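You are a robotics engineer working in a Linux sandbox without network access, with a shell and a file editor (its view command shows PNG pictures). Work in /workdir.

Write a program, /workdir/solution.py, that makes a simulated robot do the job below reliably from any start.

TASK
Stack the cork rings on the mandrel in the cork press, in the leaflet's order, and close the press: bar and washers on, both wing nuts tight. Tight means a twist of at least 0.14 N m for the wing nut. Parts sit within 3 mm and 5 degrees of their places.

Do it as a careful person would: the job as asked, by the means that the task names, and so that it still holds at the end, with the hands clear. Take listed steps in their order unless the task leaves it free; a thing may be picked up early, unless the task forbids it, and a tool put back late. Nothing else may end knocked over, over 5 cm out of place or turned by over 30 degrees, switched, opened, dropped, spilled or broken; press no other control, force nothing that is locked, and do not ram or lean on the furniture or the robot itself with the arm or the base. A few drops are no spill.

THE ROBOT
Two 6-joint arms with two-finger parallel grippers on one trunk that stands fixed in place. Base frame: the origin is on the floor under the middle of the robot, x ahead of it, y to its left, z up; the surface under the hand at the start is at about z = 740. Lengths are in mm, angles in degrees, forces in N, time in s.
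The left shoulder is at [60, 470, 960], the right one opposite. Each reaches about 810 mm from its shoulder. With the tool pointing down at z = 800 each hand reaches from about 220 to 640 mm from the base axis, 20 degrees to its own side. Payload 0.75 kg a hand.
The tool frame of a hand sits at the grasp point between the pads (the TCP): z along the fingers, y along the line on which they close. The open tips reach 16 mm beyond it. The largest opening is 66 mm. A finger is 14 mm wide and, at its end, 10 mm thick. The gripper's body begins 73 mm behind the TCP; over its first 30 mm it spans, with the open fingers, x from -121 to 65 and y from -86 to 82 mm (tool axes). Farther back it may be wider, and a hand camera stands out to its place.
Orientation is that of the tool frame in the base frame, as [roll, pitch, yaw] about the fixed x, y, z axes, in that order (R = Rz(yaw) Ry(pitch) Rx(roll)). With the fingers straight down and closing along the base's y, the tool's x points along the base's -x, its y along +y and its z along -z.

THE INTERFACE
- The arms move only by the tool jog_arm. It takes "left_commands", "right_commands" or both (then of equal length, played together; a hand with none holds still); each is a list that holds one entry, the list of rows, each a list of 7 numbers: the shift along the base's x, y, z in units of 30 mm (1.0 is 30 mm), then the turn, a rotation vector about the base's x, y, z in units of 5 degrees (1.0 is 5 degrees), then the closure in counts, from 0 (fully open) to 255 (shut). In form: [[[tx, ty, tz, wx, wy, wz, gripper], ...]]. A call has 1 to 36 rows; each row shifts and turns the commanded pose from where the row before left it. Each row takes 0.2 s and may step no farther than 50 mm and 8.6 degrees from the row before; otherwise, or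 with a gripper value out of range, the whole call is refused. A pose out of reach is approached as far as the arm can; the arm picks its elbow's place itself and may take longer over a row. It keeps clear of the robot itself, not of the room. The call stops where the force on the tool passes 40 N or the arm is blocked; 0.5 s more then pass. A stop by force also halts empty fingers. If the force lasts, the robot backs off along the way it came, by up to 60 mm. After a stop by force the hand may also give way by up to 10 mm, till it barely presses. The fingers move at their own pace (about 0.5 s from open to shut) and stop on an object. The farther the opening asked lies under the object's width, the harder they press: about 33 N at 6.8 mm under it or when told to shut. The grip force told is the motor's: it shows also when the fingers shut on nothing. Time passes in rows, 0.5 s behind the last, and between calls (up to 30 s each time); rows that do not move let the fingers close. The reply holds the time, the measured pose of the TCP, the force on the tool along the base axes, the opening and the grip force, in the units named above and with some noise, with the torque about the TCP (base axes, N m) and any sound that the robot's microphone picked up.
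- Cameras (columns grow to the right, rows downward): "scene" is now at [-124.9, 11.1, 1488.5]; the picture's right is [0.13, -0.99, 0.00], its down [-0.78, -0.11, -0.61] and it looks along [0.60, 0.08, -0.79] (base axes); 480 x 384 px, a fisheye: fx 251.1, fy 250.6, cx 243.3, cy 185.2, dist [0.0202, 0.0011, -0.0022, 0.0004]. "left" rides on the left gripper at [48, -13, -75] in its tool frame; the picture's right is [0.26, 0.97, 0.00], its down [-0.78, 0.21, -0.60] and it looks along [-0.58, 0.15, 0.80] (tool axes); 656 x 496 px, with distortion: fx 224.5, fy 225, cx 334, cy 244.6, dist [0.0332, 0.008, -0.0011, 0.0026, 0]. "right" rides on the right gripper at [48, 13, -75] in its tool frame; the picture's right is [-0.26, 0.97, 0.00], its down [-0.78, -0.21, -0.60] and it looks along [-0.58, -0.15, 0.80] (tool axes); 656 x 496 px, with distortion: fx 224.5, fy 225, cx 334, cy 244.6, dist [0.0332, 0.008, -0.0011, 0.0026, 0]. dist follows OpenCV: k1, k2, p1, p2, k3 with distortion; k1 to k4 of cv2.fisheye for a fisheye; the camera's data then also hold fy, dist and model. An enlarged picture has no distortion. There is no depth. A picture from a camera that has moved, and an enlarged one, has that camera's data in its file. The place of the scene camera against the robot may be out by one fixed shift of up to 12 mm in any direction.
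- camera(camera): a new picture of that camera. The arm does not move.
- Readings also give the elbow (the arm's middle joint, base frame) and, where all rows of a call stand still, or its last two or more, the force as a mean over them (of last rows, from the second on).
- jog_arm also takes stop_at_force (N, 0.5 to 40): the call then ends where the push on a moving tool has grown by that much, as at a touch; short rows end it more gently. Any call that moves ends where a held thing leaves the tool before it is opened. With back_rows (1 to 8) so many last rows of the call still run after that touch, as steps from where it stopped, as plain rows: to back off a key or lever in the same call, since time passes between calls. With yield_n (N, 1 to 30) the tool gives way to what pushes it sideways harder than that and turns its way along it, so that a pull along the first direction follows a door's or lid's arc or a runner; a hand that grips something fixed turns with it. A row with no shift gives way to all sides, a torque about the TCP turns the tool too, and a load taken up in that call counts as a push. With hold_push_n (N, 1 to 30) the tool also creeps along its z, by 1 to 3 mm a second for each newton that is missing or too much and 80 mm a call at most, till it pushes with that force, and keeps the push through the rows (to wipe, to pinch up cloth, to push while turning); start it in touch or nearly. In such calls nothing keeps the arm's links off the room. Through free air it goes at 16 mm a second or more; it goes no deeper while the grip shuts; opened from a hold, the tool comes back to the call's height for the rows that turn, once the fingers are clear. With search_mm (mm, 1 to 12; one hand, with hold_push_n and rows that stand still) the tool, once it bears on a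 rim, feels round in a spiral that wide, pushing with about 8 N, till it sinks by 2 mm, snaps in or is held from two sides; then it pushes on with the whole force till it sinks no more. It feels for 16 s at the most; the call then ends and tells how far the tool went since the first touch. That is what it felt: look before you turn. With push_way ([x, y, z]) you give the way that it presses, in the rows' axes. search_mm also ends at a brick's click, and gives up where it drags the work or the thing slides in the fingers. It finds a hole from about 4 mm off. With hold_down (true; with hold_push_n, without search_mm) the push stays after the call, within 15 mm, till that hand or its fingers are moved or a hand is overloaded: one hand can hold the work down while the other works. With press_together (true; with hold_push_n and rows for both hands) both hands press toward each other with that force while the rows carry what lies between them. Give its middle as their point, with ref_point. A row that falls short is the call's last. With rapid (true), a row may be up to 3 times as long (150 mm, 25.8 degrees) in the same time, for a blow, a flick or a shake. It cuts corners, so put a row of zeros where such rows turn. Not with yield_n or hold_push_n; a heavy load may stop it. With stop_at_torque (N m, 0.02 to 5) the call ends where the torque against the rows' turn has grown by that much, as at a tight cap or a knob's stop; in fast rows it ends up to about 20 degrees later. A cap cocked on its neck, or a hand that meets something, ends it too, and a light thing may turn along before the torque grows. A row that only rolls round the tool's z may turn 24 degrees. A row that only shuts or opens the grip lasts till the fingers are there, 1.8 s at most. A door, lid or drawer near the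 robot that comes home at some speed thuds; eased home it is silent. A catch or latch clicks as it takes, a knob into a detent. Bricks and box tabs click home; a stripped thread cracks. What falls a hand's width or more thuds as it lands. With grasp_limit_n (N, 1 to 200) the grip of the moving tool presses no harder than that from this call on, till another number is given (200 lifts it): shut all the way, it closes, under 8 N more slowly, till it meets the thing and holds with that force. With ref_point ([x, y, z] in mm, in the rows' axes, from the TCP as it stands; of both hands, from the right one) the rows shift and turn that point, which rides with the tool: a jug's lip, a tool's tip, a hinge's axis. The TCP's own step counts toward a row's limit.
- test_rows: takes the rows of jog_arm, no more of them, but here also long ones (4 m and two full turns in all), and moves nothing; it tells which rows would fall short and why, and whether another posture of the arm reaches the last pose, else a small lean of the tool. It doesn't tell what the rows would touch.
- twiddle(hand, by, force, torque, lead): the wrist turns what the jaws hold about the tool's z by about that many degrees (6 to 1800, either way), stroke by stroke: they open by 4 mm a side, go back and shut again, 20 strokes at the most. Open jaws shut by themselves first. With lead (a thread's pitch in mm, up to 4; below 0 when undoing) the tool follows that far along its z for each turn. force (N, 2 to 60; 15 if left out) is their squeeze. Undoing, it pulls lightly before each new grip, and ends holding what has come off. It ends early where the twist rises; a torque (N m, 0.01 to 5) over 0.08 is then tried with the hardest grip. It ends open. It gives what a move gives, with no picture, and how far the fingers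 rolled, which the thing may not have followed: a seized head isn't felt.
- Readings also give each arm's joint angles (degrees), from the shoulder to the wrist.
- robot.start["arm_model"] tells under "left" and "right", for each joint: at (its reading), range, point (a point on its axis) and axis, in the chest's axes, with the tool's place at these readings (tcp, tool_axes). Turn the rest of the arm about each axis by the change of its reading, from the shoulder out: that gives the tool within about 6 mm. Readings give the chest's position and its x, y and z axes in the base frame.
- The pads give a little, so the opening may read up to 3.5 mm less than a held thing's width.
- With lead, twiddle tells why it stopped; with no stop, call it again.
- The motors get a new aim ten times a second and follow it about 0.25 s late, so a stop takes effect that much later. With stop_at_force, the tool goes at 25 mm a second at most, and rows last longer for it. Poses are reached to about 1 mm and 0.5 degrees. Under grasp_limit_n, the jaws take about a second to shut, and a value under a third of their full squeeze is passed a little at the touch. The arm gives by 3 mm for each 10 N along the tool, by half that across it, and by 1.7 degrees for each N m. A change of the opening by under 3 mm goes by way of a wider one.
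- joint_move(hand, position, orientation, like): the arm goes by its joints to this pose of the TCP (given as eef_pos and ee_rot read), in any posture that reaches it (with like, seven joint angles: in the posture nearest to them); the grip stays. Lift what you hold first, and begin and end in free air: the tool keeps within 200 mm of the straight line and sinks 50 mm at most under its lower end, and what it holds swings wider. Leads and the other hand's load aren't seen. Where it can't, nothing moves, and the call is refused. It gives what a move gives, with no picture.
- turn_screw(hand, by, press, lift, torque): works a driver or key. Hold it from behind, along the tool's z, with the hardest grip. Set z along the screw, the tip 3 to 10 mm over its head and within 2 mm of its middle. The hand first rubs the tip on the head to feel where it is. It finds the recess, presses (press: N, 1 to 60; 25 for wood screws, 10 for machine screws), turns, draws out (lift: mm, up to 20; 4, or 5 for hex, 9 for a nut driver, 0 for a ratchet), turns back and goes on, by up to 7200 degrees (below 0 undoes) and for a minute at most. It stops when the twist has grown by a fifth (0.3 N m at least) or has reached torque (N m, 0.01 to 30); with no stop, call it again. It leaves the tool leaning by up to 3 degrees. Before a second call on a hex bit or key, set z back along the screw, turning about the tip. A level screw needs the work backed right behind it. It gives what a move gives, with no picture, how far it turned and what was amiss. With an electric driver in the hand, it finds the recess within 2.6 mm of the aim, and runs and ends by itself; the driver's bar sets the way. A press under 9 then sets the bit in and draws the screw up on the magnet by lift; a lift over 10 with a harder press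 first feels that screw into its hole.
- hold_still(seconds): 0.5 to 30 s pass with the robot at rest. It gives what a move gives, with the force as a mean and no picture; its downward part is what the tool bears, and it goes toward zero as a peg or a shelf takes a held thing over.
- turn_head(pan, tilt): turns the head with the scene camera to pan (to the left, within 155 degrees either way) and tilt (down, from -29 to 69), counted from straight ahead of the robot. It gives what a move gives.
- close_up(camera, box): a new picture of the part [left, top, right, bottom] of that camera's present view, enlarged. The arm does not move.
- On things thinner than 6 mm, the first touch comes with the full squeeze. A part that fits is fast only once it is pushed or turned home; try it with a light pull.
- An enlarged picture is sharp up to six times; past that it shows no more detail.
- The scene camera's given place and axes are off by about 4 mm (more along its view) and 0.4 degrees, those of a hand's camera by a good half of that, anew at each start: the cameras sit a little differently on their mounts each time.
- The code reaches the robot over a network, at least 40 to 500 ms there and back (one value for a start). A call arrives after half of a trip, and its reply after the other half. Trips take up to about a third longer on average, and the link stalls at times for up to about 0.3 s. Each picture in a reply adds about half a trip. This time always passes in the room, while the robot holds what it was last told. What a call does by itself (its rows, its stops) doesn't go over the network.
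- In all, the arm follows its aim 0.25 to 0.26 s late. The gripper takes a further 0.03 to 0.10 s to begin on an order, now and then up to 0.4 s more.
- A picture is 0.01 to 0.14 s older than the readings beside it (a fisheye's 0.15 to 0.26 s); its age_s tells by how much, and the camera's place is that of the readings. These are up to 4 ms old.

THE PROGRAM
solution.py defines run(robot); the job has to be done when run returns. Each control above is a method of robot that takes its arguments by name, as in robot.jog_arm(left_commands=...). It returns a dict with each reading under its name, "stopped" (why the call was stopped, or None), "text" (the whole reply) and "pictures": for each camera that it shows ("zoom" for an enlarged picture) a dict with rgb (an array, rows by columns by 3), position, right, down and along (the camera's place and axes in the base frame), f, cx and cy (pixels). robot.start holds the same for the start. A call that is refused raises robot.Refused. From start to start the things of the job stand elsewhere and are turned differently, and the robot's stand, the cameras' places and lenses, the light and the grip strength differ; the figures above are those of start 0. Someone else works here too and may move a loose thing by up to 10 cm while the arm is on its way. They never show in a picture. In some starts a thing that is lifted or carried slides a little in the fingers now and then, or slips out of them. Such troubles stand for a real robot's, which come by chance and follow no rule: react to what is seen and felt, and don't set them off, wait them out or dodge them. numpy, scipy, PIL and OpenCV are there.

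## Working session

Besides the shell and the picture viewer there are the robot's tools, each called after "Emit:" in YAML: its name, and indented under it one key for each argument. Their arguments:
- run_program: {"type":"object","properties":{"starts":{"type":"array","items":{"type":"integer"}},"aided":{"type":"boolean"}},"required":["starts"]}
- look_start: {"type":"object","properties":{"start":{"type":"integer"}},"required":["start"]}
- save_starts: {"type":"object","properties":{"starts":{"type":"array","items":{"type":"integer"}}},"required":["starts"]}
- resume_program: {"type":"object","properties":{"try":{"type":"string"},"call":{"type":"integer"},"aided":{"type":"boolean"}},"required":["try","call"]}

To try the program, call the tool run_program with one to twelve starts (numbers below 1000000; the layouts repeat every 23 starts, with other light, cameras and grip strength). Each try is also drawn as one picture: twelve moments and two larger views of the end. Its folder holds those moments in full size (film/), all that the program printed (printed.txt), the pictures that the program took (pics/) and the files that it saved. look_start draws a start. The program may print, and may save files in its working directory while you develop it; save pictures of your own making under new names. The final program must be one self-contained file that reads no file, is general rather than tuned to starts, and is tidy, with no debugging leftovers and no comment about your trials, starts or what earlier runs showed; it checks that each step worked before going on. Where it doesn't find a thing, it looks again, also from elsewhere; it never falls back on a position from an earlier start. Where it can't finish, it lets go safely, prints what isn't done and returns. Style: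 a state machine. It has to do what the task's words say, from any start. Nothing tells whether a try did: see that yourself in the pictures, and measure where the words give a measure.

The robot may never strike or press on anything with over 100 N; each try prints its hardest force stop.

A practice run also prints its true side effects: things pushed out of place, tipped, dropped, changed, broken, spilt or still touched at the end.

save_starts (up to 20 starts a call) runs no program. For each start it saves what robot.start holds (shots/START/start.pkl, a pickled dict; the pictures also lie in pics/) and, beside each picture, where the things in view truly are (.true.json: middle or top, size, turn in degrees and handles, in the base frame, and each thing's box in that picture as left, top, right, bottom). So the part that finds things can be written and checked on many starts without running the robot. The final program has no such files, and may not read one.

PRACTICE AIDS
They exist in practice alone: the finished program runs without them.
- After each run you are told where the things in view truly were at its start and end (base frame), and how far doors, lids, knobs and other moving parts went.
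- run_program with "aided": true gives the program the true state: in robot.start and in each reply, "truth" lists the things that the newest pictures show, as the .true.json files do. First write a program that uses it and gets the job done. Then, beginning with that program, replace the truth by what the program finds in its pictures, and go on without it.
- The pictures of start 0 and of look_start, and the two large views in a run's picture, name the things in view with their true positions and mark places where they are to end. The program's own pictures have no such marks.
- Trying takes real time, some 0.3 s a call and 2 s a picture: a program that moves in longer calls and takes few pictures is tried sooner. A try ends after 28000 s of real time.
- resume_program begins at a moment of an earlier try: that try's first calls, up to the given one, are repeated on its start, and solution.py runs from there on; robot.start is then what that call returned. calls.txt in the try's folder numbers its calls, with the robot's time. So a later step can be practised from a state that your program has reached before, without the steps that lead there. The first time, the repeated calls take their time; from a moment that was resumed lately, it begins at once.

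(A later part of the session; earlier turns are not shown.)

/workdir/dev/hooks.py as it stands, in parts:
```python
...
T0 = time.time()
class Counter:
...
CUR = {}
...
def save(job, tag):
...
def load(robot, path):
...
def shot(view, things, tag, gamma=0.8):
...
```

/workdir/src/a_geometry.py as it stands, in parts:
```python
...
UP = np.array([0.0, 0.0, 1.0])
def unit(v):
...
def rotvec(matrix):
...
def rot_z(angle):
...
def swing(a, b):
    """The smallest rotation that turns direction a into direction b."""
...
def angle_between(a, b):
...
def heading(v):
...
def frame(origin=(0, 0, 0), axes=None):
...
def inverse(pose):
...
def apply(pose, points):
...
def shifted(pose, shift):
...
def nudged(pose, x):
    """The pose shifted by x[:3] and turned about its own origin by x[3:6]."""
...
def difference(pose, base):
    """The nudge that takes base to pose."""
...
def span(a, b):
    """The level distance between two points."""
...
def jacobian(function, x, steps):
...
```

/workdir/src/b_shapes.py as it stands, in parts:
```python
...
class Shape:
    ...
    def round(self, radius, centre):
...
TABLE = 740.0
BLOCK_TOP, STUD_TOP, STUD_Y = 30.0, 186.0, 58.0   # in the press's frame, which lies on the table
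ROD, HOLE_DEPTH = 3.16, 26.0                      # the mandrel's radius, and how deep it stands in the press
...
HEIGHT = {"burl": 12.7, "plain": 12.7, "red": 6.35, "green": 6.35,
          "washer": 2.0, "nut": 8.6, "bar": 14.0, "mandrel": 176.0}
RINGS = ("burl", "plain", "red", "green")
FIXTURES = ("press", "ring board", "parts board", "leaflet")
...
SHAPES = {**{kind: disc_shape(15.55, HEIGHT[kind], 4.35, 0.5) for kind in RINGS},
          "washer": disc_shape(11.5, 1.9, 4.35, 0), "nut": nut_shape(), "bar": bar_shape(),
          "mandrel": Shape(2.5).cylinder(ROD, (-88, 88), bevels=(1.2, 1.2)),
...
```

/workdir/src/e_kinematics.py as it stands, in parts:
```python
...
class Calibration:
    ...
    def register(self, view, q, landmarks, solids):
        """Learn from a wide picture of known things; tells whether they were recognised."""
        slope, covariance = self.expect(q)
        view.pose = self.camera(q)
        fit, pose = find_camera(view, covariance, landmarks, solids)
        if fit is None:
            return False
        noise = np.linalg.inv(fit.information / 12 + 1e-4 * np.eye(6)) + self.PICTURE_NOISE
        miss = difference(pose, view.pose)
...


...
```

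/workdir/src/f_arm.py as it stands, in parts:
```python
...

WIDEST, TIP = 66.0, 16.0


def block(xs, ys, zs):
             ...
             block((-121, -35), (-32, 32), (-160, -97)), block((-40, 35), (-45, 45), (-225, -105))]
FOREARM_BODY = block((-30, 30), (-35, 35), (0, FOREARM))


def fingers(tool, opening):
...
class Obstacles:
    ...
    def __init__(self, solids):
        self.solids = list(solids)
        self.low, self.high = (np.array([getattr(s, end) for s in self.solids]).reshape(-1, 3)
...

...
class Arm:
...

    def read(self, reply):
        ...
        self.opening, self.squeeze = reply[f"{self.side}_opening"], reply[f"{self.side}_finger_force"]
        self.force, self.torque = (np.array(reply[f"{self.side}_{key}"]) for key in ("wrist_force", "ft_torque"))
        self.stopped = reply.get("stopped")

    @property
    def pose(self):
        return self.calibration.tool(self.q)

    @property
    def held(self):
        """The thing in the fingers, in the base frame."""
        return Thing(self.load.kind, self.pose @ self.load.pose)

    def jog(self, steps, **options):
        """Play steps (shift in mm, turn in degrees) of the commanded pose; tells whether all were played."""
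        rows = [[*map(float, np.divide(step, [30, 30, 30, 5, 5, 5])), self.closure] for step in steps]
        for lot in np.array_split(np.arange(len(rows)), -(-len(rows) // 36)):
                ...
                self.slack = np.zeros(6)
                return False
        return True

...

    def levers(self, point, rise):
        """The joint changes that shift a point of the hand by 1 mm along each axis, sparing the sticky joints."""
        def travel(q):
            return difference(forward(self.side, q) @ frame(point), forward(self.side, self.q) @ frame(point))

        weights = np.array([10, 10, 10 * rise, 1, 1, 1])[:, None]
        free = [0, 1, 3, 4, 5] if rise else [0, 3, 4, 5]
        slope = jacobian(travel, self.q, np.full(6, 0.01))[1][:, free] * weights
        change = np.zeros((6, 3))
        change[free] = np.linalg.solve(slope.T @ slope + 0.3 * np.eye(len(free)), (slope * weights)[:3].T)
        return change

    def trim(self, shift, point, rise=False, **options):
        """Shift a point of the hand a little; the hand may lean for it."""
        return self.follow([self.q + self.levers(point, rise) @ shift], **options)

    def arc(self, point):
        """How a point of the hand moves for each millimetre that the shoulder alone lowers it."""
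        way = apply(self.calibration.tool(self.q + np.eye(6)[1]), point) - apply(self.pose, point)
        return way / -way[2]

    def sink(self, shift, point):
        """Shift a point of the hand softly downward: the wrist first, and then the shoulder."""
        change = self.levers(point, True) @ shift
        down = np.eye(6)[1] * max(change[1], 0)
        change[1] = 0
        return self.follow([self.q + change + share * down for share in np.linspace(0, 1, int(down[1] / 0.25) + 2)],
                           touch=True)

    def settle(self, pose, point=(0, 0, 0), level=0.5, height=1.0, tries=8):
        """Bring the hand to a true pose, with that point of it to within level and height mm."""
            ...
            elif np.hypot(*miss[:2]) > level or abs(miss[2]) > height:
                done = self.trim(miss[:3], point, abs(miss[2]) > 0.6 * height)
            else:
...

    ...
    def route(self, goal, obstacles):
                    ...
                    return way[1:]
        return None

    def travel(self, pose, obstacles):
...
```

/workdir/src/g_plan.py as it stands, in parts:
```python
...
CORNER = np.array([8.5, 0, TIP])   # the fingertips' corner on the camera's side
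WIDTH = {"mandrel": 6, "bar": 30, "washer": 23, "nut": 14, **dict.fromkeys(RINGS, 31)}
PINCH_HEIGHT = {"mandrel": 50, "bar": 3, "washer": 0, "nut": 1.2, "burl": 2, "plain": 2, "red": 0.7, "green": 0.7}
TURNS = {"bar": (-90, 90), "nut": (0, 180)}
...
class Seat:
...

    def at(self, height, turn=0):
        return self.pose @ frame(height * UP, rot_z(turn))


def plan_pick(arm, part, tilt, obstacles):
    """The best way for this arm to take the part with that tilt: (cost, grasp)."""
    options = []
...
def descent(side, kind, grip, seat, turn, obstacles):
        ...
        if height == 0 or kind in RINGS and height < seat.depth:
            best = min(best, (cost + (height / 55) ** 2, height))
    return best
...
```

View /workdir/pics/a.jpg

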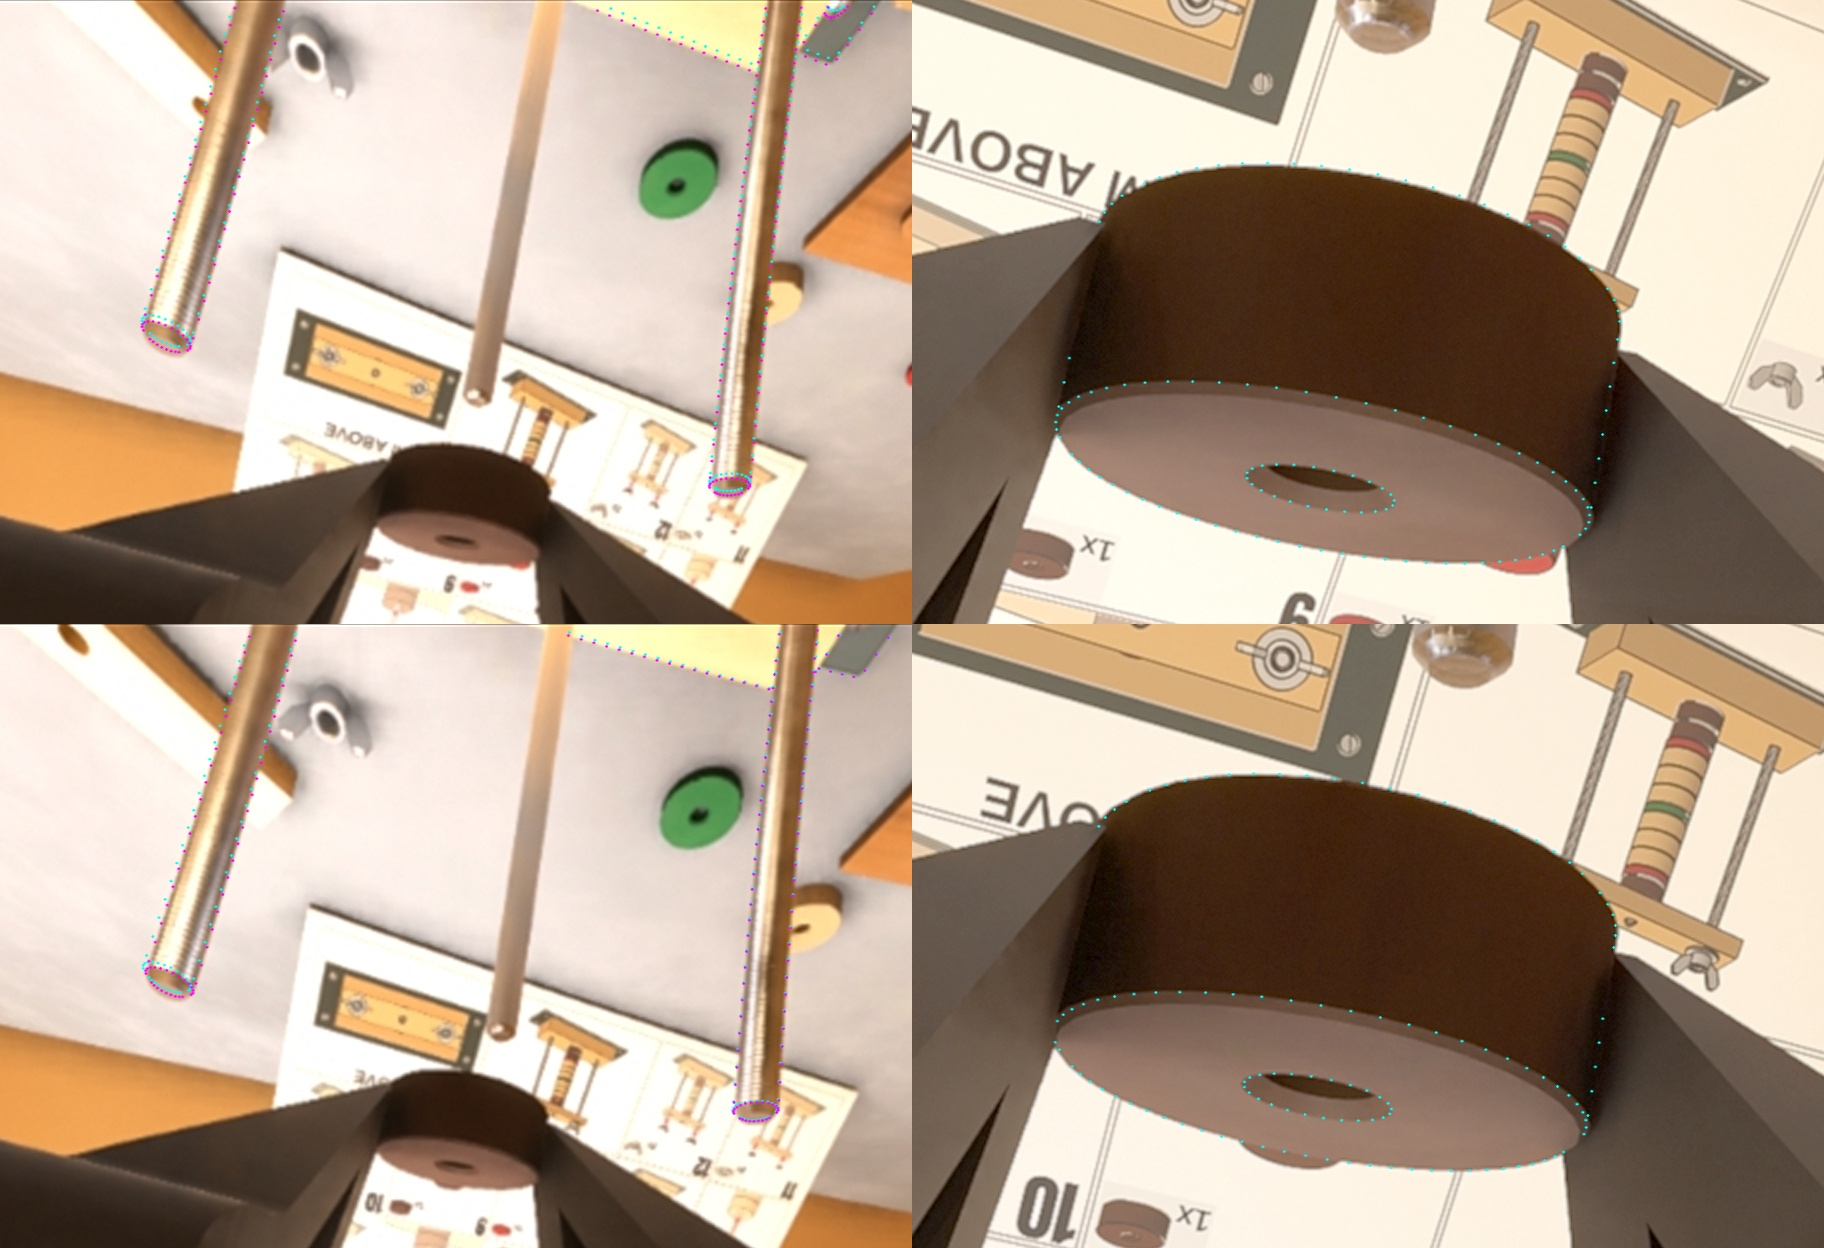

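```bash
cd /workdir; python3 - <<'E'
p='src/e_kinematics.py'; s=open(p).read()
s=s.replace('''        """Learn from a wide picture of known things; tells whether they were recognised."""''','''        """Learn from a wide picture of known things, if they are recognised.

        Gives the small motion that still takes them to where this picture shows them, or None.
        """''')
s=s.replace('''        if fit is None:
            return False
        noise''','''        if fit is None:
            return None
        noise''').replace('''> 60:
            return False''','''> 60:
            return None''').replace('''        view.pose = self.camera(q)
        return True
''','''        view.pose = self.camera(q)
        return view.pose @ inverse(pose)
''')
open(p,'w').write(s)

p='src/f_arm.py'; s=open(p).read()
s=s.replace('''        self.force, self.torque = (np.array(reply[f"{self.side}_{key}"]) for key in ("wrist_force", "ft_torque"))
''','''        self.force = np.array(reply.get(f"{self.side}_mean force", reply[f"{self.side}_wrist_force"]))
        self.torque = np.array(reply[f"{self.side}_ft_torque"])
''')
s=s.replace('''    def jog(self, steps''','''    @property
    def holding(self):
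        return self.load is not None and -4.5 < self.opening - WIDTH[self.load.kind] < 2

    @property
    def bearing(self):
        """The downward push that the shoulder's motor gives, its friction included, in N."""
        upper, _, tool = links(self.side, self.q)
        arm = (tool[:3, 3] - upper[:3, 3]) / 1000
        return -(np.cross(arm, self.force) + self.torque) @ upper[:3, 1] / np.hypot(*arm[:2])

    def jog(self, steps''')
i=s.index('    def levers(self'); j=s.index('    def settle(self')
s=s[:i]+'''    def levers(self, point, rise):
        """The joint changes for a unit nudge of a point of the hand, sparing the sticky joints."""
        def travel(q):
            return difference(forward(self.side, q) @ frame(point), forward(self.side, self.q) @ frame(point))

        yaw = 8 if self.load and self.load.kind == "bar" else 1
        weights = np.array([10, 10, 10 * rise, 1, 1, yaw])[:, None]
        free = [0, 1, 3, 4, 5] if rise else [0, 3, 4, 5]
        slope = jacobian(travel, self.q, np.full(6, 0.01))[1][:, free] * weights
        change = np.zeros((6, 6))
        change[free] = np.linalg.solve(slope.T @ slope + 0.3 * np.eye(len(free)), (slope * weights).T)
        return change

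    def arc(self, point):
        """How a point of the hand moves for each millimetre that the shoulder alone lowers it."""
        way = apply(self.calibration.tool(self.q + np.eye(6)[1]), point) - apply(self.pose, point)
        return way / -way[2]

    def sink(self, nudge, point):
        """Nudge a point of the hand softly downward: with the wrist first, and then the shoulder."""
        change = self.levers(point, True) @ nudge
        down = np.eye(6)[1] * max(change[1], 0)
        change[1] = 0
        return self.follow([self.q + change + share * down for share in np.linspace(0, 1, int(down[1] / 0.25) + 2)],
                           touch=True)

'''+s[j:]
s=s.replace("done = self.trim(miss[:3], point, abs(miss[2]) > 0.6 * height)","done = self.follow([self.q + self.levers(point, abs(miss[2]) > 0.6 * height) @ miss])")
s=s.replace('''WIDEST, TIP = 66.0, 16.0
''','''WIDEST, TIP = 66.0, 16.0
WIDTH = {"mandrel": 6.3, "bar": 30, "washer": 23, "nut": 14, **dict.fromkeys(RINGS, 31)}
''')
s=s.replace('''FOREARM_BODY = block((-30, 30), (-35, 35), (0, FOREARM))
''','''FOREARM_BODY = block((-30, 30), (-35, 35), (0, FOREARM))
WALLS = [block((-200, 900), ys, (TABLE, 1500)) for ys in ((-900, -660), (660, 900))]
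''')
s=s.replace("self.solids = list(solids)","self.solids = [*solids, *WALLS]")
open(p,'w').write(s)

p='src/g_plan.py'; s=open(p).read()
s=s.replace('''WIDTH = {"mandrel": 6, "bar": 30, "washer": 23, "nut": 14, **dict.fromkeys(RINGS, 31)}
''','')
s=s.replace("(height / 55) ** 2","(height / 80) ** 2")
s=s.replace('''    def at(self, height, turn=0):
        return self.pose @ frame(height * UP, rot_z(turn))
''','''    def at(self, height, turn=0):
        return self.pose @ frame(height * UP, rot_z(turn))

    def moved(self, motion):
        return Seat(motion @ self.pose, self.depth, self.turns)
''')
open(p,'w').write(s)
E
cat > src/h_hand.py <<'E'
# ---------------------------------------------------------------------------------------------
# Close work, guided by the hand's own camera.
# ---------------------------------------------------------------------------------------------

PAD = np.array([3.5, 0, 14.0])   # the middle between the fingertips
HOVER = 18
EXTENT = {"mandrel": 22, "bar": 85, "nut": 22, "washer": 15, **dict.fromkeys(RINGS, 20)}
SURE = 0.42                      # the score from which a close-up counts as showing a part


def underside(thing):
    return apply(thing.pose, -HEIGHT[thing.kind] / 2 * UP)


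def sight(arm, part, reach, solids):
    """What a close-up shows of a part that is expected within reach mm."""
    if part.kind == "mandrel" and part.tilt < 20:
        view = arm.look([part.place - 65 * UP], EXTENT[part.kind] + reach)
        found = best_match(view, "stand", [frame(part.place)], reach, [4, 4, 1, 0.2, 0.2, 0], ())[1]
        found = Thing(part.kind, found.pose, found.score)
    else:
        view = arm.look([part.place], EXTENT[part.kind] + reach)
        found = best_match(view, part.kind, [part.pose], reach, [4, 4, 2, 3, 3, 6], solids)[1]
    log('sight', part.kind, found.score, difference(found.pose, part.pose), found.place, found.tilt)
    shot(view, [found], 'sight')
    return found


def inspect(arm, view):
    """Refit the part in the fingers to a picture from the hand."""
    held, blinds = arm.held, fingers(arm.pose, arm.opening)
    view.blinds, pad = blinds, arm.pose @ frame(PAD)

    def turned(x):
        return pad @ nudged(np.eye(4), x) @ inverse(pad) @ held.pose

    if held.kind == "mandrel":
        def place(x):
            return [turned(np.r_[0, x[1], 0, x[2:], 0]) @ frame((x[0] + slid) * UP)]

        best = Thing(held.kind, held.pose, -1)
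        for slid in (0, -3, 3, -6, -9, 6, -12, -15):
            fit = snap([(view, held.shape)], place, [2, 0.4, 1, 0.3], (14, 9, 6, 4, 3, 2))
            best = max(best, Thing(held.kind, place(fit.x)[0], fit.score), key=lambda thing: thing.score)
            if best.score > 0.8:
                break
    else:
        sigma = [2, 2, 2, 4, 4, 3]
        best = best_match(view, held.kind, [held.pose], 4, sigma, ())[1]
        if best.score < 0.55:
            guesses = [turned([0, 0, 0, 0, pivot, 0]) for pivot in range(-48, 49, 8)]
            best = max(best, best_match(view, held.kind, guesses, 8, sigma, ())[1], key=lambda thing: thing.score)
    log('inspect', best.score, difference(inverse(arm.pose) @ best.pose, arm.load.pose), arm.opening)
    if best.score > 0.3:
        arm.load = Thing(held.kind, inverse(arm.pose) @ best.pose, best.score)
    view.blinds = blinds + arm.held.solids
    return best.score > 0.3


def find_rod(view, expected):
    """The top of the mandrel, which may lean in its hole but keeps its height."""
    shape = SHAPES["rod top"]
    pose = frame(view.hit(view.project(slide(view, shape, frame(expected), 7)[1][:3, 3]), expected[2]))
    fit, pose = fit_pose([view], shape, pose, [2, 2, 0.05, 1, 1, 0], (6, 4, 3, 2))
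    return Thing("rod top", pose, fit.score)


def find_hole(view, expected):
    """The mandrel's hole in the press."""
    shape = SHAPES["hole"]
    fit, pose = fit_pose([view], shape, slide(view, shape, frame(expected), 3)[1], [0.3, 0.3, 0.3, 0, 0, 0], (4, 3, 2))
    return Thing("hole", pose, fit.score)


def enter(arm, mouth, axes, depth):
    """Ease the held part's underside down through the mouth by depth mm; tells whether it went in."""
    foot, stalled = underside(arm.load), 0
    arc = arm.arc(foot)
    arm.glide(frame(mouth - 7 * arc + HEIGHT[arm.load.kind] / 2 * UP, axes) @ inverse(arm.load.pose), 6)
    log('  near', underside(arm.held) - mouth, arm.bearing)
    for step in range(12):
        offset = underside(arm.held) - mouth
        height, miss = offset[2], np.linalg.norm(offset + offset[2] * arc)
        if height < -depth or not arm.holding or arm.stopped or stalled > 18 or arm.bearing > 8:
            break
        if height < -1.5:
            aim = (height - 6) * UP
        elif height > 5.5 or height > 2 and miss > 0.8 and step < 4:
            aim = -3 * arc
        else:
            aim = (4 - min(height, 0)) * arc
        arm.sink(np.r_[aim - offset, rotvec(axes @ arm.held.pose[:3, :3].T)], foot)
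        reached = (underside(arm.held) - mouth)[2]
        stalled = max(stalled + reached - aim[2] - (height - reached), 0) if reached < 2 else 0
        log('  sink', aim[2], '->', underside(arm.held) - mouth, 'miss', (underside(arm.held) - mouth + reached * arc)[:2], arm.bearing, stalled)
    return arm.holding and (underside(arm.held) - mouth)[2] < -depth


def learn_from_touch(arm, mouth):
    """The mandrel's foot rests beside its hole, so a picture tells just where it is in the hand."""
    view = arm.look([mouth], 22)
    if inspect(arm, view):
        foot = view.hit(view.project(underside(arm.held)), mouth[2])
        log('touch', foot - underside(arm.held), foot - mouth)
        shot(view, [arm.held], 'touch')
        if 1.2 < span(foot, mouth) < 15:
            foot, old, axis = apply(inverse(arm.pose), foot), underside(arm.load), arm.load.pose[:3, 2]
            new = unit(old + axis * ((PAD - old) @ axis) - foot)
            arm.load = Thing("mandrel", frame(foot + HEIGHT["mandrel"] / 2 * new,
                                              swing(axis, new) @ arm.load.pose[:3, :3]))


E
cat > src/i_job.py <<'E'
# ---------------------------------------------------------------------------------------------
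# The job.
# ---------------------------------------------------------------------------------------------

ORDER = ("mandrel", "burl", "burl", "red", "plain", "plain", "plain", "green", "plain", "plain", "plain",
         "red", "burl", "bar", "washer", "washer", "nut", "nut")
ROD_TOP = BLOCK_TOP - HOLE_DEPTH + HEIGHT["mandrel"]
# The tilts of the tool with which a part may be taken, and what each costs.
TILTS = {"mandrel": {25: 0.2, 35: 0, 43: 0, 55: 0.2, 70: 0.6}, "bar": {0: 0, 12: 0, 24: 0.1, 35: 0.5},
         "washer": {0: 0, 10: 0.1, 20: 0.5, 30: 1.2}, "nut": {0: 0, 10: 0.3, 20: 0.8, 30: 1.5},
         **dict.fromkeys(RINGS, {15: 0, 25: 0, 34: 0.1, 43: 0.4})}
ENTRY = {"mandrel": 7, "bar": 5, "washer": 3.5, "nut": 1, **dict.fromkeys(RINGS, 7)}


class Job:
    def __init__(self, robot):
        self.robot = robot
        self.arms = {side: Arm(robot, side) for side in SIDES}
        self.fixtures, self.placed, self.loose = [], [], []
        self.arm = self.part = self.grasp = self.seat = None

    @property
    def things(self):
        return self.fixtures + self.placed + self.loose

    @property
    def press(self):
        return self.fixtures[0]

    @property
    def kind(self):
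        return ORDER[len(self.placed)]

    def obstacles(self, but=None):
        return Obstacles(solids_of(self.things, but))

    @staticmethod
    def parking(arm):
        return frame([230, 440 * SIDES[arm.side], 1090], pointing(0, 0))

    def park(self, arm):
        return span(arm.pose[:3, 3], self.parking(arm)[:3, 3]) < 30 or arm.travel(self.parking(arm), self.obstacles())

    def plan_view(self):
        self.robot.turn_head(pan=0, tilt=48)
        return make_plan([View.of(self.robot.close_up(camera="scene", box=[u, v, u + 84, v + 84])["pictures"]["zoom"])
                          for v in (105, 182) for u in range(36, 345, 77)])

    def register(self, arm, landmarks=None):
        landmarks = landmarks or self.fixtures[:3] + [t for t in self.loose if t.kind in RINGS and t.tilt < 4]
        before = arm.pose
        view = arm.look()
        motion = arm.calibration.register(view, arm.q, landmarks, solids_of(self.things))
        log('register', motion is not None, difference(arm.pose, before))
        return view, motion

    def seats(self):
        """Where the next part may go."""
        kind = self.kind
        level = BLOCK_TOP + sum(HEIGHT[thing.kind] for thing in self.placed if thing.kind in (*RINGS, "bar"))
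        level += {"mandrel": -HOLE_DEPTH, "nut": HEIGHT["washer"]}.get(kind, 0)
        mouth = BLOCK_TOP if kind == "mandrel" else ROD_TOP if kind in RINGS else STUD_TOP
        turns = (0, 180) if kind == "bar" else tuple(range(0, 360, 10))
        seats = [Seat(self.press.pose @ frame([0, y, level + HEIGHT[kind] / 2]), mouth - level, turns)
                 for y in ((-STUD_Y, STUD_Y) if kind in ("washer", "nut") else (0,))]
        return [seat for seat in seats
                if not any(t.kind == kind and np.linalg.norm(t.place - seat.pose[:3, 3]) < 3 for t in self.placed)]

    def survey(self):
        for arm in self.arms.values():
            arm.swing_to(solve(arm.side, self.parking(arm)))
        survey = Survey(self.plan_view())
        self.fixtures = survey.fixtures()
        self.loose = survey.parts(self.fixtures, ORDER)
        return self.calibrate

    def calibrate(self):
        x, y, _ = self.press.place
        for arm in self.arms.values():
            sign = SIDES[arm.side]
            for k, (dx, dy, z, azimuth, tilt, roll) in enumerate(((-170, 170, 1030, 0, 0, 0), (-120, 230, 1010, -55, 20, 10),
                                                   (-190, 60, 1010, 25, 15, -25), (-120, 200, 930, -20, 40, 0))):
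                place = [max(x + dx, 280), sign * np.clip(sign * y + dy, 0, 450), z]
                arm.travel(frame(place, pointing(sign * azimuth, tilt) @ rot_z(sign * roll)), self.obstacles())
                if k == 0:
                    log('fingers', arm.find_fingers())
                self.register(arm)
            self.park(arm)
        return self.choose

    def servings(self, seats):
        """What it costs each arm to bring the next part to these seats with each tilt: (cost, (arm, tilt, seat))."""
        kind, obstacles, options = self.kind, self.obstacles(), []
        for arm in self.arms.values():
            for tilt, price in TILTS[kind].items():
                for seat in seats:
                    grip = pinch(kind, TURNS.get(kind, (0,))[0], tilt)
                    options.append((price + plan_place(arm, kind, grip, seat, obstacles)[0], (arm, tilt, seat)))
        return [option for option in options if option[0] < np.inf]

    def best_grasp(self, parts, servings):
        """The cheapest way to take one of the parts for one of the servings: (cost, (part, grasp, seat))."""
        grasps = {}

        def extra(option):
            part, (arm, tilt, _) = option
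            cost, grasps[option] = plan_pick(arm, part, tilt, self.obstacles(part))
            return cost

        cost, option = cheapest([(cost + 0.3 * (serving[0] is not self.arm), (part, serving))
                                 for cost, serving in servings for part in parts], extra)
        log('grasp', self.kind, cost, option and (option[1][0].side, option[1][1], option[0].place, option[0].tilt))
        return cost, option and (option[0], grasps[option], option[1][2])

    def choose(self):
        parts = [part for part in self.loose if part.kind == self.kind]
        cost, choice = self.best_grasp(parts, self.servings(self.seats()))
        if choice is None:
            return None
        self.part, self.grasp, self.seat = choice
        self.arm = self.arms[self.grasp.side]
        return self.pick

    def pick(self):
        arm, part, grip = self.arm, self.part, self.grasp.grip
        for other in self.arms.values():
            if other is not arm:
                self.park(other)
        arm.grip(self.grasp.opening)
        if not arm.travel(backed(part.pose @ grip, BACK_OFF), self.obstacles()):
            log('FAIL travel')
            return None
        self.register(arm)
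        self.loose.remove(part)
        for reach in (12, 3):
            old, part = part, sight(arm, part, reach, solids_of(self.things))
            if part.score < SURE:
                log('FAIL sight')
                return None
            if part.kind not in TURNS:
                grip = frame(axes=rot_z(heading(part.pose[:3, :3].T @ old.pose[:3, 0]))) @ grip
            settled = arm.settle(part.pose @ grip, PAD, 1.2, 1.0)
            log('settle', settled, difference(arm.pose @ frame(PAD), part.pose @ grip @ frame(PAD)), arm.bearing)
        if part.kind == "washer":
            arm.sink(np.r_[-7 * UP, 0, 0, 0], PAD)
            log('pressed', difference(arm.pose @ frame(PAD), part.pose @ grip @ frame(PAD)), arm.bearing)
        pose = inverse(arm.pose) @ part.pose
        pose[1, 3] = 0
        arm.grip(0)
        arm.load = Thing(part.kind, pose)
        log('gripped', arm.opening, arm.squeeze)
        arm.glide(shifted(arm.pose, (45 if part.kind == "mandrel" else 25) * UP), 6)
        if not arm.holding:
            log('FAIL grip', arm.opening)
            return None
        return self.fit

    def fit(self):
        arm, kind = self.arm, self.kind
        for attempt in range(4):
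            grip = inverse(arm.load.pose)
            cost, turn = plan_place(arm, kind, grip, self.seat, self.obstacles())
            log('place', cost, turn)
            hover = self.seat.at(self.seat.depth + HOVER, turn) @ grip
            if kind == "bar":
                hover = hover @ frame([0, 35 * SIDES[arm.side], 0])
            if attempt:
                arm.glide(shifted(arm.pose, 20 * UP), 6)
            if not (arm.glide(hover) if attempt else arm.travel(hover, self.obstacles())):
                log('FAIL travel')
                return None
            view, motion = self.register(arm, [self.press])
            seat = self.seat if motion is None else self.seat.moved(motion)
            mouth = underside(Thing(kind, seat.at(seat.depth)))
            if kind != "bar":
                shot(view, [Thing("press", motion @ self.press.pose)] if motion is not None else [], 'wide') if kind not in RINGS else 0
                view = arm.look([mouth, underside(arm.held)], EXTENT[kind] + 4)
            inspect(arm, view)
            target = find_rod(view, mouth) if kind in RINGS else find_hole(view, mouth) if kind == "mandrel" else None
            view.blinds = view.blinds[:2]
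            shot(view, [Thing("press", motion @ self.press.pose) if motion is not None else None, arm.held, target], 'hover')
            if target and target.score > 0.3:
                log('mouth', target.score, target.place - mouth)
                mouth = target.place
            if enter(arm, mouth, seat.at(0, turn)[:3, :3], ENTRY[kind]):
                break
            log('MISS', kind)
            if kind == "mandrel":
                learn_from_touch(arm, mouth)
            else:
                shot(arm.look([mouth], 25), [arm.held], 'miss')
        else:
            return None
        grip = inverse(arm.load.pose)
        height = descent(arm.side, kind, grip, self.seat, turn, self.obstacles())[1]
        arm.glide(seat.at(height, turn) @ grip, 8, touch=True)
        log('down', height, arm.held.place - seat.pose[:3, 3], arm.bearing)
        for _ in range(3):
            offset = arm.held.place - seat.at(height)[:3, 3]
            if offset[2] > 1.5 and height == 0 and arm.bearing < 7 or span(offset, UP) > 1.2 and kind in RINGS:
                arm.sink(np.r_[-offset - 2 * UP * (height == 0), 0, 0, 0], underside(arm.load))
                log('home', arm.held.place - seat.pose[:3, 3], arm.bearing)
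        arm.grip(WIDTH[kind] + 10)
        arm.load = None
        self.placed.append(Thing(kind, self.seat.at(0, turn)))
        if kind in RINGS:
            arm.glide(shifted(arm.pose, 45 * unit(arm.pose[:3, 2] * [-1, -1, 0]) + 20 * UP), 12)
        else:
            arm.glide(backed(arm.pose, 70 if kind == "mandrel" else 35), 12)
        part = Thing(kind, seat.at(0, turn))
        view = arm.look([underside(part) + (seat.depth if kind == "mandrel" else 0) * UP], EXTENT[kind] + 15)
        found = best_match(view, kind, [part.pose], 5, [2, 2, 2, 2, 2, 3], solids_of(self.fixtures + self.placed[:-1]))[1]
        log('PLACED', kind, len(self.placed), found.score, difference(found.pose, part.pose))
        shot(view, [found], 'after')
        return self.choose
E
git -C /workdir status >/dev/null 2>&1; rm src/h_job.py
cat > dev/x5.py <<'E'
def run(robot):
    robot = CUR['robot'] = Counter(robot); job = Job(robot); state = job.survey
    try:
        while state and len(job.placed) < 16:
            state = state()
            if state == job.choose: save(job, 'choose')
    except Exception: log(traceback.format_exc())
    log('END', len(job.placed), 'real', time.time() - T0, 'cpu', time.process_time())
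E
dev/mk.sh dev/hooks.py dev/x5.py
cat > dev/h5.py <<'E'
from lib import *
from multiprocessing import Pool
def log(*a): pass
class FakeArm(Arm):
    def __init__(s,side):
        s.side=side; s.calibration=Calibration(side,np.eye(4)); s.load=None; s.opening=40; s.q=solve(side,Job.parking(s))
def mkjob(s):
    W=[Thing(*x) for x in pickle.load(open(f'/tmp/world{s}.pkl','rb'))]
    j=Job.__new__(Job); j.arms={k:FakeArm(k) for k in SIDES}; j.fixtures=[t for t in W if t.kind in FIXTURES]; j.loose=[t for t in W if t.kind not in FIXTURES]; j.placed=[]; j.arm=None; return j
def one(s):
    j=mkjob(s); out=f'{s} {j.press.place[:2].round()} '; t=time.process_time()
    while len(j.placed)<18:
        parts=[p for p in j.loose if p.kind==j.kind]; S=j.servings(j.seats()); c,ch=j.best_grasp(parts,S)
        if ch is None: out+=f' {j.kind[:2]}:'+('RELAY' if S else 'NOSEAT'); seat=j.seats()[0] if not S else min(S,key=lambda x:x[0])[1][2]; parts and j.loose.remove(parts[0])
        else:
            p,g,seat=ch; j.arm=j.arms[g.side]; j.loose.remove(p); out+=f' {j.kind[:2]}:{g.side[0]}{180-angle_between(g.grip[:3,2],UP):.0f}'+(f'({c:.1f})' if c>2.5 else '')
        j.placed.append(Thing(j.kind,seat.pose))
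    return out+f' {time.process_time()-t:.0f}s'
if __name__=='__main__':
    with Pool(2) as p:
        for t in p.imap(one,[int(a) for a in sys.argv[1:]] or range(23)): print(t,flush=True)
E
export OMP_NUM_THREADS=1 OPENBLAS_NUM_THREADS=1; cd dev; time python3 h5.py 0 1 2 3 4 5 6 7
```

```text
1762 /workdir/solution.py
0 [473.  20.]  ma:r43 bu:l43 bu:l34 re:l34 pl:l34 pl:l34 pl:l34 gr:l25 pl:l25 pl:l25 pl:r34 re:RELAY bu:l25 ba:l24 wa:l10 wa:r20 nu:RELAY nu:RELAY 49s
1 [427.  15.]  ma:r43 bu:r43 bu:l25 re:l25 pl:l25 pl:l25 pl:l25 gr:l25 pl:l25 pl:l15 pl:l25 re:l15 bu:l25 ba:r24 wa:r10 wa:r30(2.8) nu:r10 nu:r30(3.3) 99s
2 [476.  24.]  ma:r43 bu:l43 bu:l43 re:l25 pl:l34 pl:l34 pl:l34 gr:l34 pl:l34 pl:l25 pl:l43(2.7) re:l34 bu:l25 ba:r35(2.6) wa:r20 wa:l30(2.9) nu:l10 nu:r20 64s
3 [418. -30.]  ma:r43 bu:l43(2.5) bu:l43 re:l43 pl:r25 pl:r25 pl:l25 gr:l34 pl:l25 pl:l25 pl:l25 re:RELAY bu:l25 ba:r12 wa:r10 wa:r20 nu:r0 nu:r20(2.6) 89s
4 [527. -35.]  ma:r43 bu:l43(3.7) bu:l43(3.2) re:r34 pl:r34 pl:l43(3.0) pl:l43(2.6) gr:l43(3.1) pl:l43(3.1) pl:l43(3.2) pl:RELAY re:l43 bu:l43 ba:RELAY wa:r20 wa:RELAY nu:r20 nu:RELAY 51s
5 [477. -79.]  ma:r43 bu:r43 bu:l43(4.2) re:l43(3.8) pl:r25 pl:r25 pl:l43(3.2) gr:r15 pl:l43(2.9) pl:l43 pl:RELAY re:l43 bu:l43(2.8) ba:RELAY wa:r10 wa:l30(2.7) nu:r10 nu:RELAY 63s
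6 [ 436. -129.]  ma:r43 bu:r15 bu:r43(3.1) re:r25 pl:r15 pl:r25 pl:r43 gr:r15 pl:l43(2.9) pl:l43(2.6) pl:l43(2.8) re:r34 bu:l43(2.6) ba:r12 wa:r0 wa:r30(3.8) nu:r0 nu:RELAY 77s
grasp mandrel 1.8200906747531826 ('right', 43, array([ 499.48, -280.93,  835.97]), np.float64(0.16249890436063355))
grasp burl 2.2067109005327463 ('left', 43, array([433.73, 212.01, 753.64]), np.float64(1.3495461439032375))
grasp burl 1.9356834432110888 ('left', 34, array([509.02, 500.29, 746.22]), np.float64(1.1535765260795836))
grasp red 2.279817790360239 ('left', 34, array([703.94, 248.76, 742.89]), np.float64(0.6310798548861939))
grasp plain 1.6494368163399917 ('left', 34, array([520.84, 286.13, 753.66]), np.float64(2.1995202619930323))
grasp plain 1.5106751065080644 ('left', 34, array([477.31, 350.4 , 753.79]), np.float64(1.9547823138069917))
grasp plain 1.4033297934004314 ('left', 34, array([384.6 , 113.28, 746.37]), np.float64(1.4892839830561373))
grasp green 1.2733203679684104 ('left', 25, array([304.8 , 109.14, 743.43]), np.float64(1.2869196748049239))
grasp plain 1.3776539629983051 ('left', 25, array([367.27, 253.56, 752.79]), np.float64(28.30989017143559))
grasp plain 1.3665812298598672 ('left', 25, array([324.21, 322.28, 746.34]), np.float64(1.4436206268261826))
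grasp plain 1.7596658051266798 ('right', 34, array([595.01, -91.78, 746.63]), np.float64(1.6713417951547604))
grasp red inf None
grasp burl 1.1922893542920892 ('left', 25, array([619.81, 223.8 , 746.32]), np.float64(1.1519799626575424))
grasp bar 1.6938432417571985 ('left', 24, array([316.36, -30.66, 747.78]), np.float64(0.8956715781085186))
grasp washer 1.0402399467968493 ('left', 10, array([524.29, 260.29, 759.76]), np.float64(11.631256338618785))
grasp washer 1.7575395623064698 ('right', 20, array([ 591.62, -203.54,  741.52]), np.float64(1.9260705172678554))
grasp nut inf None
grasp nut inf None
grasp mandrel 1.8427103130809135 ('right', 43, array([ 538.87, -301.96,  835.95]), np.float64(0.20999244980122678))
grasp burl 2.1482321681772163 ('left', 43, array([478.32, 412.97, 753.65]), np.float64(1.4289596466652685))
grasp burl 1.883263917595374 ('left', 43, array([449.88, 186.75, 753.76]), np.float64(1.7946786885199024))
grasp red 1.7315926619767015 ('left', 25, array([625.64, 298.42, 743.46]), np.float64(1.9195066039198672))
grasp plain 1.521313651696647 ('left', 34, array([403.52, 246.48, 757.06]), np.float64(14.908787577394701))
grasp plain 1.4869410446123523 ('left', 34, array([339.76,  58.84, 746.24]), np.float64(1.3712714554737446))
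grasp plain 1.3845534477544985 ('left', 34, array([356.69, 141.91, 746.51]), np.float64(1.5735291820202455))
grasp green 1.441257775113482 ('left', 34, array([622.7 , 144.72, 743.19]), np.float64(0.6487193447808717))
grasp plain 1.453524868482063 ('left', 34, array([412.73, -63.61, 746.39]), np.float64(1.7603386514846773))
grasp plain 1.4391162413887164 ('left', 25, array([367.51, 309.02, 752.36]), np.float64(20.906350768080106))
grasp plain 2.6714224281255152 ('left', 43, array([578.  ,  74.14, 746.65]), np.float64(1.914122840271654))
grasp red 1.345545824775741 ('left', 34, array([489.92, 140.07, 745.23]), np.float64(8.831663825656543))
grasp burl 0.9799758775671211 ('left', 25, array([463.96, 489.59, 746.41]), np.float64(0.8127602382670129))
grasp bar 2.567484254286699 ('right', 35, array([ 420.79, -234.07,  760.66]), np.float64(21.250700449656666))
grasp washer 1.5208613856773088 ('right', 20, array([ 608.14, -253.24,  741.28]), np.float64(0.9455364177251039))
grasp washer 2.900978098927539 ('left', 30, array([401.82,  31.15, 741.68]), np.float64(3.241360463308076))
grasp nut 1.5210100768544348 ('left', 10, array([328.95, -12.44, 744.53]), np.float64(1.1344862782415899))
grasp nut 2.237959760182832 ('right', 20, array([ 317.83, -107.79,  744.48]), np.float64(1.0692202137182125))
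grasp mandrel 1.673191048257295 ('right', 43, array([ 618.31, -386.49,  835.94]), np.float64(0.2565123057129036))
grasp burl 3.7458478112304903 ('left', 43, array([549.18, 428.24, 746.36]), np.float64(0.9472807484052381))
grasp burl 3.185268991490003 ('left', 43, array([505.37, 349.39, 753.45]), np.float64(0.9776396797810195))
grasp red 2.4192740163975825 ('right', 34, array([421.32,  45.71, 743.12]), np.float64(1.3030541632987913))
grasp plain 1.8053577418914057 ('right', 34, array([419.69, -57.2 , 746.61]), np.float64(1.443677266364421))
grasp plain 2.995675480487582 ('left', 43, array([515.39, 291.07, 753.83]), np.float64(1.8549358078677474))
grasp plain 2.618793429776823 ('left', 43, array([369.18, 225.71, 746.32]), np.float64(1.0754633695240439))
grasp green 3.0555777923588754 ('left', 43, array([508.82,  92.59, 743.08]), np.float64(1.0058758375078314))
grasp plain 3.055969291215643 ('left', 43, array([420.94, 335.86, 752.48]), np.float64(21.436272194443813))
grasp plain 3.2008471389712616 ('left', 43, array([718.32, 284.58, 746.28]), np.float64(1.4199035713518722))
grasp plain inf None
grasp red 1.9577406972029143 ('left', 43, array([404.57, 394.14, 742.98]), np.float64(0.4472902468533018))
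grasp burl 2.1475581198282336 ('left', 43, array([657.86, 346.88, 746.28]), np.float64(0.7951080668530311))
grasp bar inf None
grasp washer 1.8578382242658193 ('right', 20, array([423.82,   9.6 , 741.94]), np.float64(3.1285346829537675))
grasp washer inf None
grasp nut 2.0831377023372344 ('right', 20, array([ 369.34, -235.22,  744.5 ]), np.float64(1.285773649735037))
grasp nut inf None
grasp mandrel 1.6185022003124563 ('right', 43, array([ 491.51, -393.19,  835.99]), np.float64(0.12707761794479394))
grasp burl 2.2423400667918987 ('right', 43, array([ 641.61, -122.72,  746.4 ]), np.float64(0.8321446499286306))
grasp burl 4.236724982388131 ('left', 43, array([465.32,  50.24, 746.44]), np.float64(0.9694779107916434))
grasp red 3.7584635042191925 ('left', 43, array([381.91, 226.36, 750.46]), np.float64(2.0459898083023))
grasp plain 1.6442413896980068 ('right', 25, array([406.78,   4.83, 746.36]), np.float64(1.1101913748582315))
grasp plain 1.2101982927270774 ('right', 25, array([ 354.02, -117.1 ,  746.45]), np.float64(1.3032064410044881))
grasp plain 3.1652998789338147 ('left', 43, array([435.19, 405.89, 746.49]), np.float64(1.601318058577928))
grasp green 1.2126449781292234 ('right', 15, array([336.59, -24.4 , 743.45]), np.float64(1.3176508714217525))
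grasp plain 2.9463412045566146 ('left', 43, array([321.25, 280.95, 746.37]), np.float64(1.220215113543109))
grasp plain 2.49400606160872 ('left', 43, array([612.31, 190.62, 746.49]), np.float64(1.6075855211791545))
grasp plain inf None
grasp red 2.0931184735272996 ('left', 43, array([518.83, 299.09, 750.32]), np.float64(1.3544937077401595))
grasp burl 2.7937755130990207 ('left', 43, array([641.65,  83.16, 746.28]), np.float64(0.775688170699502))
grasp bar inf None
grasp washer 1.2801430607227529 ('right', 10, array([ 411.39, -509.31,  741.71]), np.float64(2.442334795425805))
grasp washer 2.6915424614548895 ('left', 30, array([469.46, 301.62, 757.7 ]), np.float64(9.151655026353176))
grasp nut 1.4046370129957706 ('right', 10, array([ 609.04, -542.31,  744.51]), np.float64(0.3220383779658223))
grasp nut inf None
grasp mandrel 1.701149193055924 ('right', 43, array([ 426.58, -366.49,  835.9 ]), np.float64(0.7164161050217185))
grasp burl 2.196524597417076 ('left', 43, array([357.73, 233.58, 758.94]), np.float64(21.429857438628))
grasp burl 1.9209580269286828 ('left', 43, array([488.08, 390.78, 746.32]), np.float64(0.8332497392331744))
grasp red 1.7557490874173023 ('left', 25, array([428.24, 326.15, 753.3 ]), np.float64(12.131006713339685))
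grasp plain 1.453060760779958 ('left', 25, array([464.83, 237.1 , 750.69]), np.float64(16.35527597600738))
grasp plain 1.36754272521075 ('right', 15, array([272.91,  32.34, 746.26]), np.float64(0.5443023500607986))
grasp plain 1.5091947126569665 ('left', 25, array([463.78,  64.74, 746.4 ]), np.float64(1.107927914177051))
grasp green 1.0456669502665825 ('left', 25, array([570.11, 284.17, 743.02]), np.float64(0.3539381812065239))
grasp plain 1.131864874715287 ('left', 25, array([329.51, 155.86, 753.76]), np.float64(1.0757465346695716))
grasp plain 1.2600680372059883 ('left', 25, array([288.09, 361.69, 756.13]), np.float64(14.034597111460087))
grasp plain 1.3081545622266189 ('left', 25, array([318.33, 417.14, 746.63]), np.float64(1.5238727688276987))
grasp red 1.8834450617402931 ('right', 34, array([565.82, -12.39, 742.83]), np.float64(0.4338366128765683))7 [380. -35.]  ma:r43 bu:l43 bu:l43 re:l25 pl:l25 pl:r15 pl:l25 gr:l25 pl:l25 pl:l25 pl:l25 re:r34 bu:r34 ba:r12 wa:l10 wa:r10 nu:RELAY nu:RELAY 121s
grasp mandrel 1.7204247723749577 ('right', 43, array([ 462.15, -329.61,  835.98]), np.float64(0.06570713133184085))
grasp burl 2.0923101338128083 ('right', 43, array([329.65,  71.15, 746.24]), np.float64(0.5960807435928951))
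grasp burl 2.062023561979006 ('left', 25, array([595.02, 440.67, 746.39]), np.float64(0.7829824582838991))
grasp red 1.6251584999070086 ('left', 25, array([320.93, 128.99, 743.25]), np.float64(0.755395383717162))
grasp plain 1.442701075656929 ('left', 25, array([554.35, 170.71, 746.44]), np.float64(1.4497609191828085))
grasp plain 1.395921249118484 ('left', 25, array([464.73, 516.3 , 746.34]), np.float64(1.8006220641015318))
grasp plain 1.4053475720650535 ('left', 25, array([273.24, 231.77, 746.4 ]), np.float64(0.7871223731622544))
grasp green 1.1846389316343027 ('left', 25, array([516.94,  95.16, 743.22]), np.float64(0.676072856549141))
grasp plain 1.4405870918499357 ('left', 25, array([322.  , 465.61, 746.48]), np.float64(1.4358186276593572))
grasp plain 1.3877229596702143 ('left', 15, array([344.6 , 272.08, 756.12]), np.float64(10.555331902988508))
grasp plain 1.4188392401990173 ('left', 25, array([427.23, 121.51, 749.78]), np.float64(14.064407040075865))
grasp red 0.8244096219888207 ('left', 15, array([571.81, 298.95, 743.19]), np.float64(0.6844193141520799))
grasp burl 1.0271105863849304 ('left', 25, array([478.56, 386.22, 756.93]), np.float64(13.794611288115556))
grasp bar 1.55709936663676 ('right', 24, array([ 506.01, -150.8 ,  752.26]), np.float64(3.1025653898044094))
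grasp washer 0.9695653547703305 ('right', 10, array([ 334.64, -100.7 ,  741.92]), np.float64(3.399225822882738))
grasp washer 2.7881299865819766 ('right', 30, array([ 386.32, -377.62,  747.6 ]), np.float64(24.25316419505376))
grasp nut 1.5513466120960433 ('right', 10, array([308.14, -63.4 , 744.62]), np.float64(0.8772124370788846))
grasp nut 3.3158736109688194 ('right', 30, array([516.27, -63.77, 744.46]), np.float64(0.6625095537047835))
grasp mandrel 1.6174953426413463 ('right', 43, array([ 505.59, -360.64,  835.97]), np.float64(0.20258366366400016))
grasp burl 2.546997631801111 ('left', 43, array([267.62, 221.4 , 746.27]), np.float64(0.785943363876812))
grasp burl 2.445799458803829 ('left', 43, array([321.27, 404.2 , 746.42]), np.float64(0.7583387985875698))
grasp red 2.0026499938677897 ('left', 43, array([388.5 , 183.74, 750.39]), np.float64(1.460279104160789))
grasp plain 1.6958081243592924 ('right', 25, array([262.83,  60.84, 746.11]), np.float64(0.4362019194462617))
grasp plain 1.1996186460265394 ('right', 25, array([321.08,  41.64, 746.14]), np.float64(0.8124301922905313))
grasp plain 1.6472521923108172 ('left', 25, array([616.75, 372.9 , 746.44]), np.float64(1.377756759793262))
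grasp green 1.3530374147616873 ('left', 34, array([526.99, 126.88, 747.32]), np.float64(17.650117217692443))
grasp plain 1.125678614710984 ('left', 25, array([587.17, 247.34, 746.45]), np.float64(1.2737130534815804))
grasp plain 1.030502925066444 ('left', 25, array([454.36, 155.46, 753.32]), np.float64(0.6900184292887787))
grasp plain 1.050983172302542 ('left', 25, array([543.  ,  65.43, 746.23]), np.float64(1.1076740705025665))
grasp red inf None
grasp burl 1.3048632599651104 ('left', 25, array([263.44, 285.  , 746.15]), np.float64(0.6568986950255185))
grasp bar 1.884512733307818 ('right', 12, array([ 513.84, -463.12,  749.1 ]), np.float64(6.834207397616813))
grasp washer 0.7099545986064035 ('right', 10, array([280.94, -59.8 , 742.11]), np.float64(3.975709496831958))
grasp washer 2.1774857553561557 ('right', 20, array([ 415.13, -417.43,  741.65]), np.float64(2.324126633134399))
grasp nut 1.2626598297168838 ('right', 0, array([ 509.88, -147.13,  744.82]), np.float64(1.6586326452302336))
grasp nut 2.6172093064814255 ('right', 20, array([ 349.3 , -457.99,  744.75]), np.float64(2.010318718377708))
grasp mandrel 1.743670594231705 ('right', 43, array([ 504.85, -469.08,  835.9 ]), np.float64(0.5613196609482165))
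grasp burl 1.7690969155625949 ('right', 15, array([350.18, -32.29, 746.02]), np.float64(0.5018548837013864))
grasp burl 3.1257816688041915 ('right', 43, array([478.17,  70.2 , 753.59]), np.float64(1.1019802471836933))
grasp red 1.4430591503606827 ('right', 25, array([280.17, 111.04, 743.15]), np.float64(0.7028829425250864))
grasp plain 1.3604220835490586 ('right', 15, array([ 291.61, -205.92,  746.24]), np.float64(0.7250537700330812))
grasp plain 1.2578695925398975 ('right', 25, array([ 536.71, -184.82,  746.51]), np.float64(1.3659139844813364))
grasp plain 2.1045739782612958 ('right', 43, array([382.32, 119.94, 758.48]), np.float64(15.719577255192577))
grasp green 1.8877123497136443 ('right', 15, array([541.95, -78.81, 743.01]), np.float64(1.0156605339333975))
grasp plain 2.891612959614605 ('left', 43, array([539.22, 106.94, 751.52]), np.float64(22.245414214193403))
grasp plain 2.602905467043634 ('left', 43, array([471.17, 174.1 , 753.66]), np.float64(1.3709070114299027))
grasp plain 2.807017821151166 ('left', 43, array([292.66, 307.42, 746.32]), np.float64(0.5674214866729398))
grasp red 1.7514491452250303 ('right', 34, array([ 624.35, -108.75,  743.13]), np.float64(0.6720116162179733))
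grasp burl 2.609216964315017 ('left', 43, array([606.96, 213.53, 746.15]), np.float64(0.8651465014309618))
grasp bar 1.0016703022364641 ('right', 12, array([ 523.25, -318.6 ,  754.77]), np.float64(0.7423701549846935))
grasp washer 0.6461762516585348 ('right', 0, array([ 528.61, -531.93,  741.49]), np.float64(1.2649343412295069))
grasp washer 3.7756757449004454 ('right', 30, array([ 281.56, -403.67,  749.77]), np.float64(49.93455534590647))
grasp nut 1.6436660262820217 ('right', 0, array([ 356.01, -189.95,  744.43]), np.float64(0.6100472071012404))
grasp nut inf None
real	6m2.124s
user	10m13.928s
sys	0m0.390s
```

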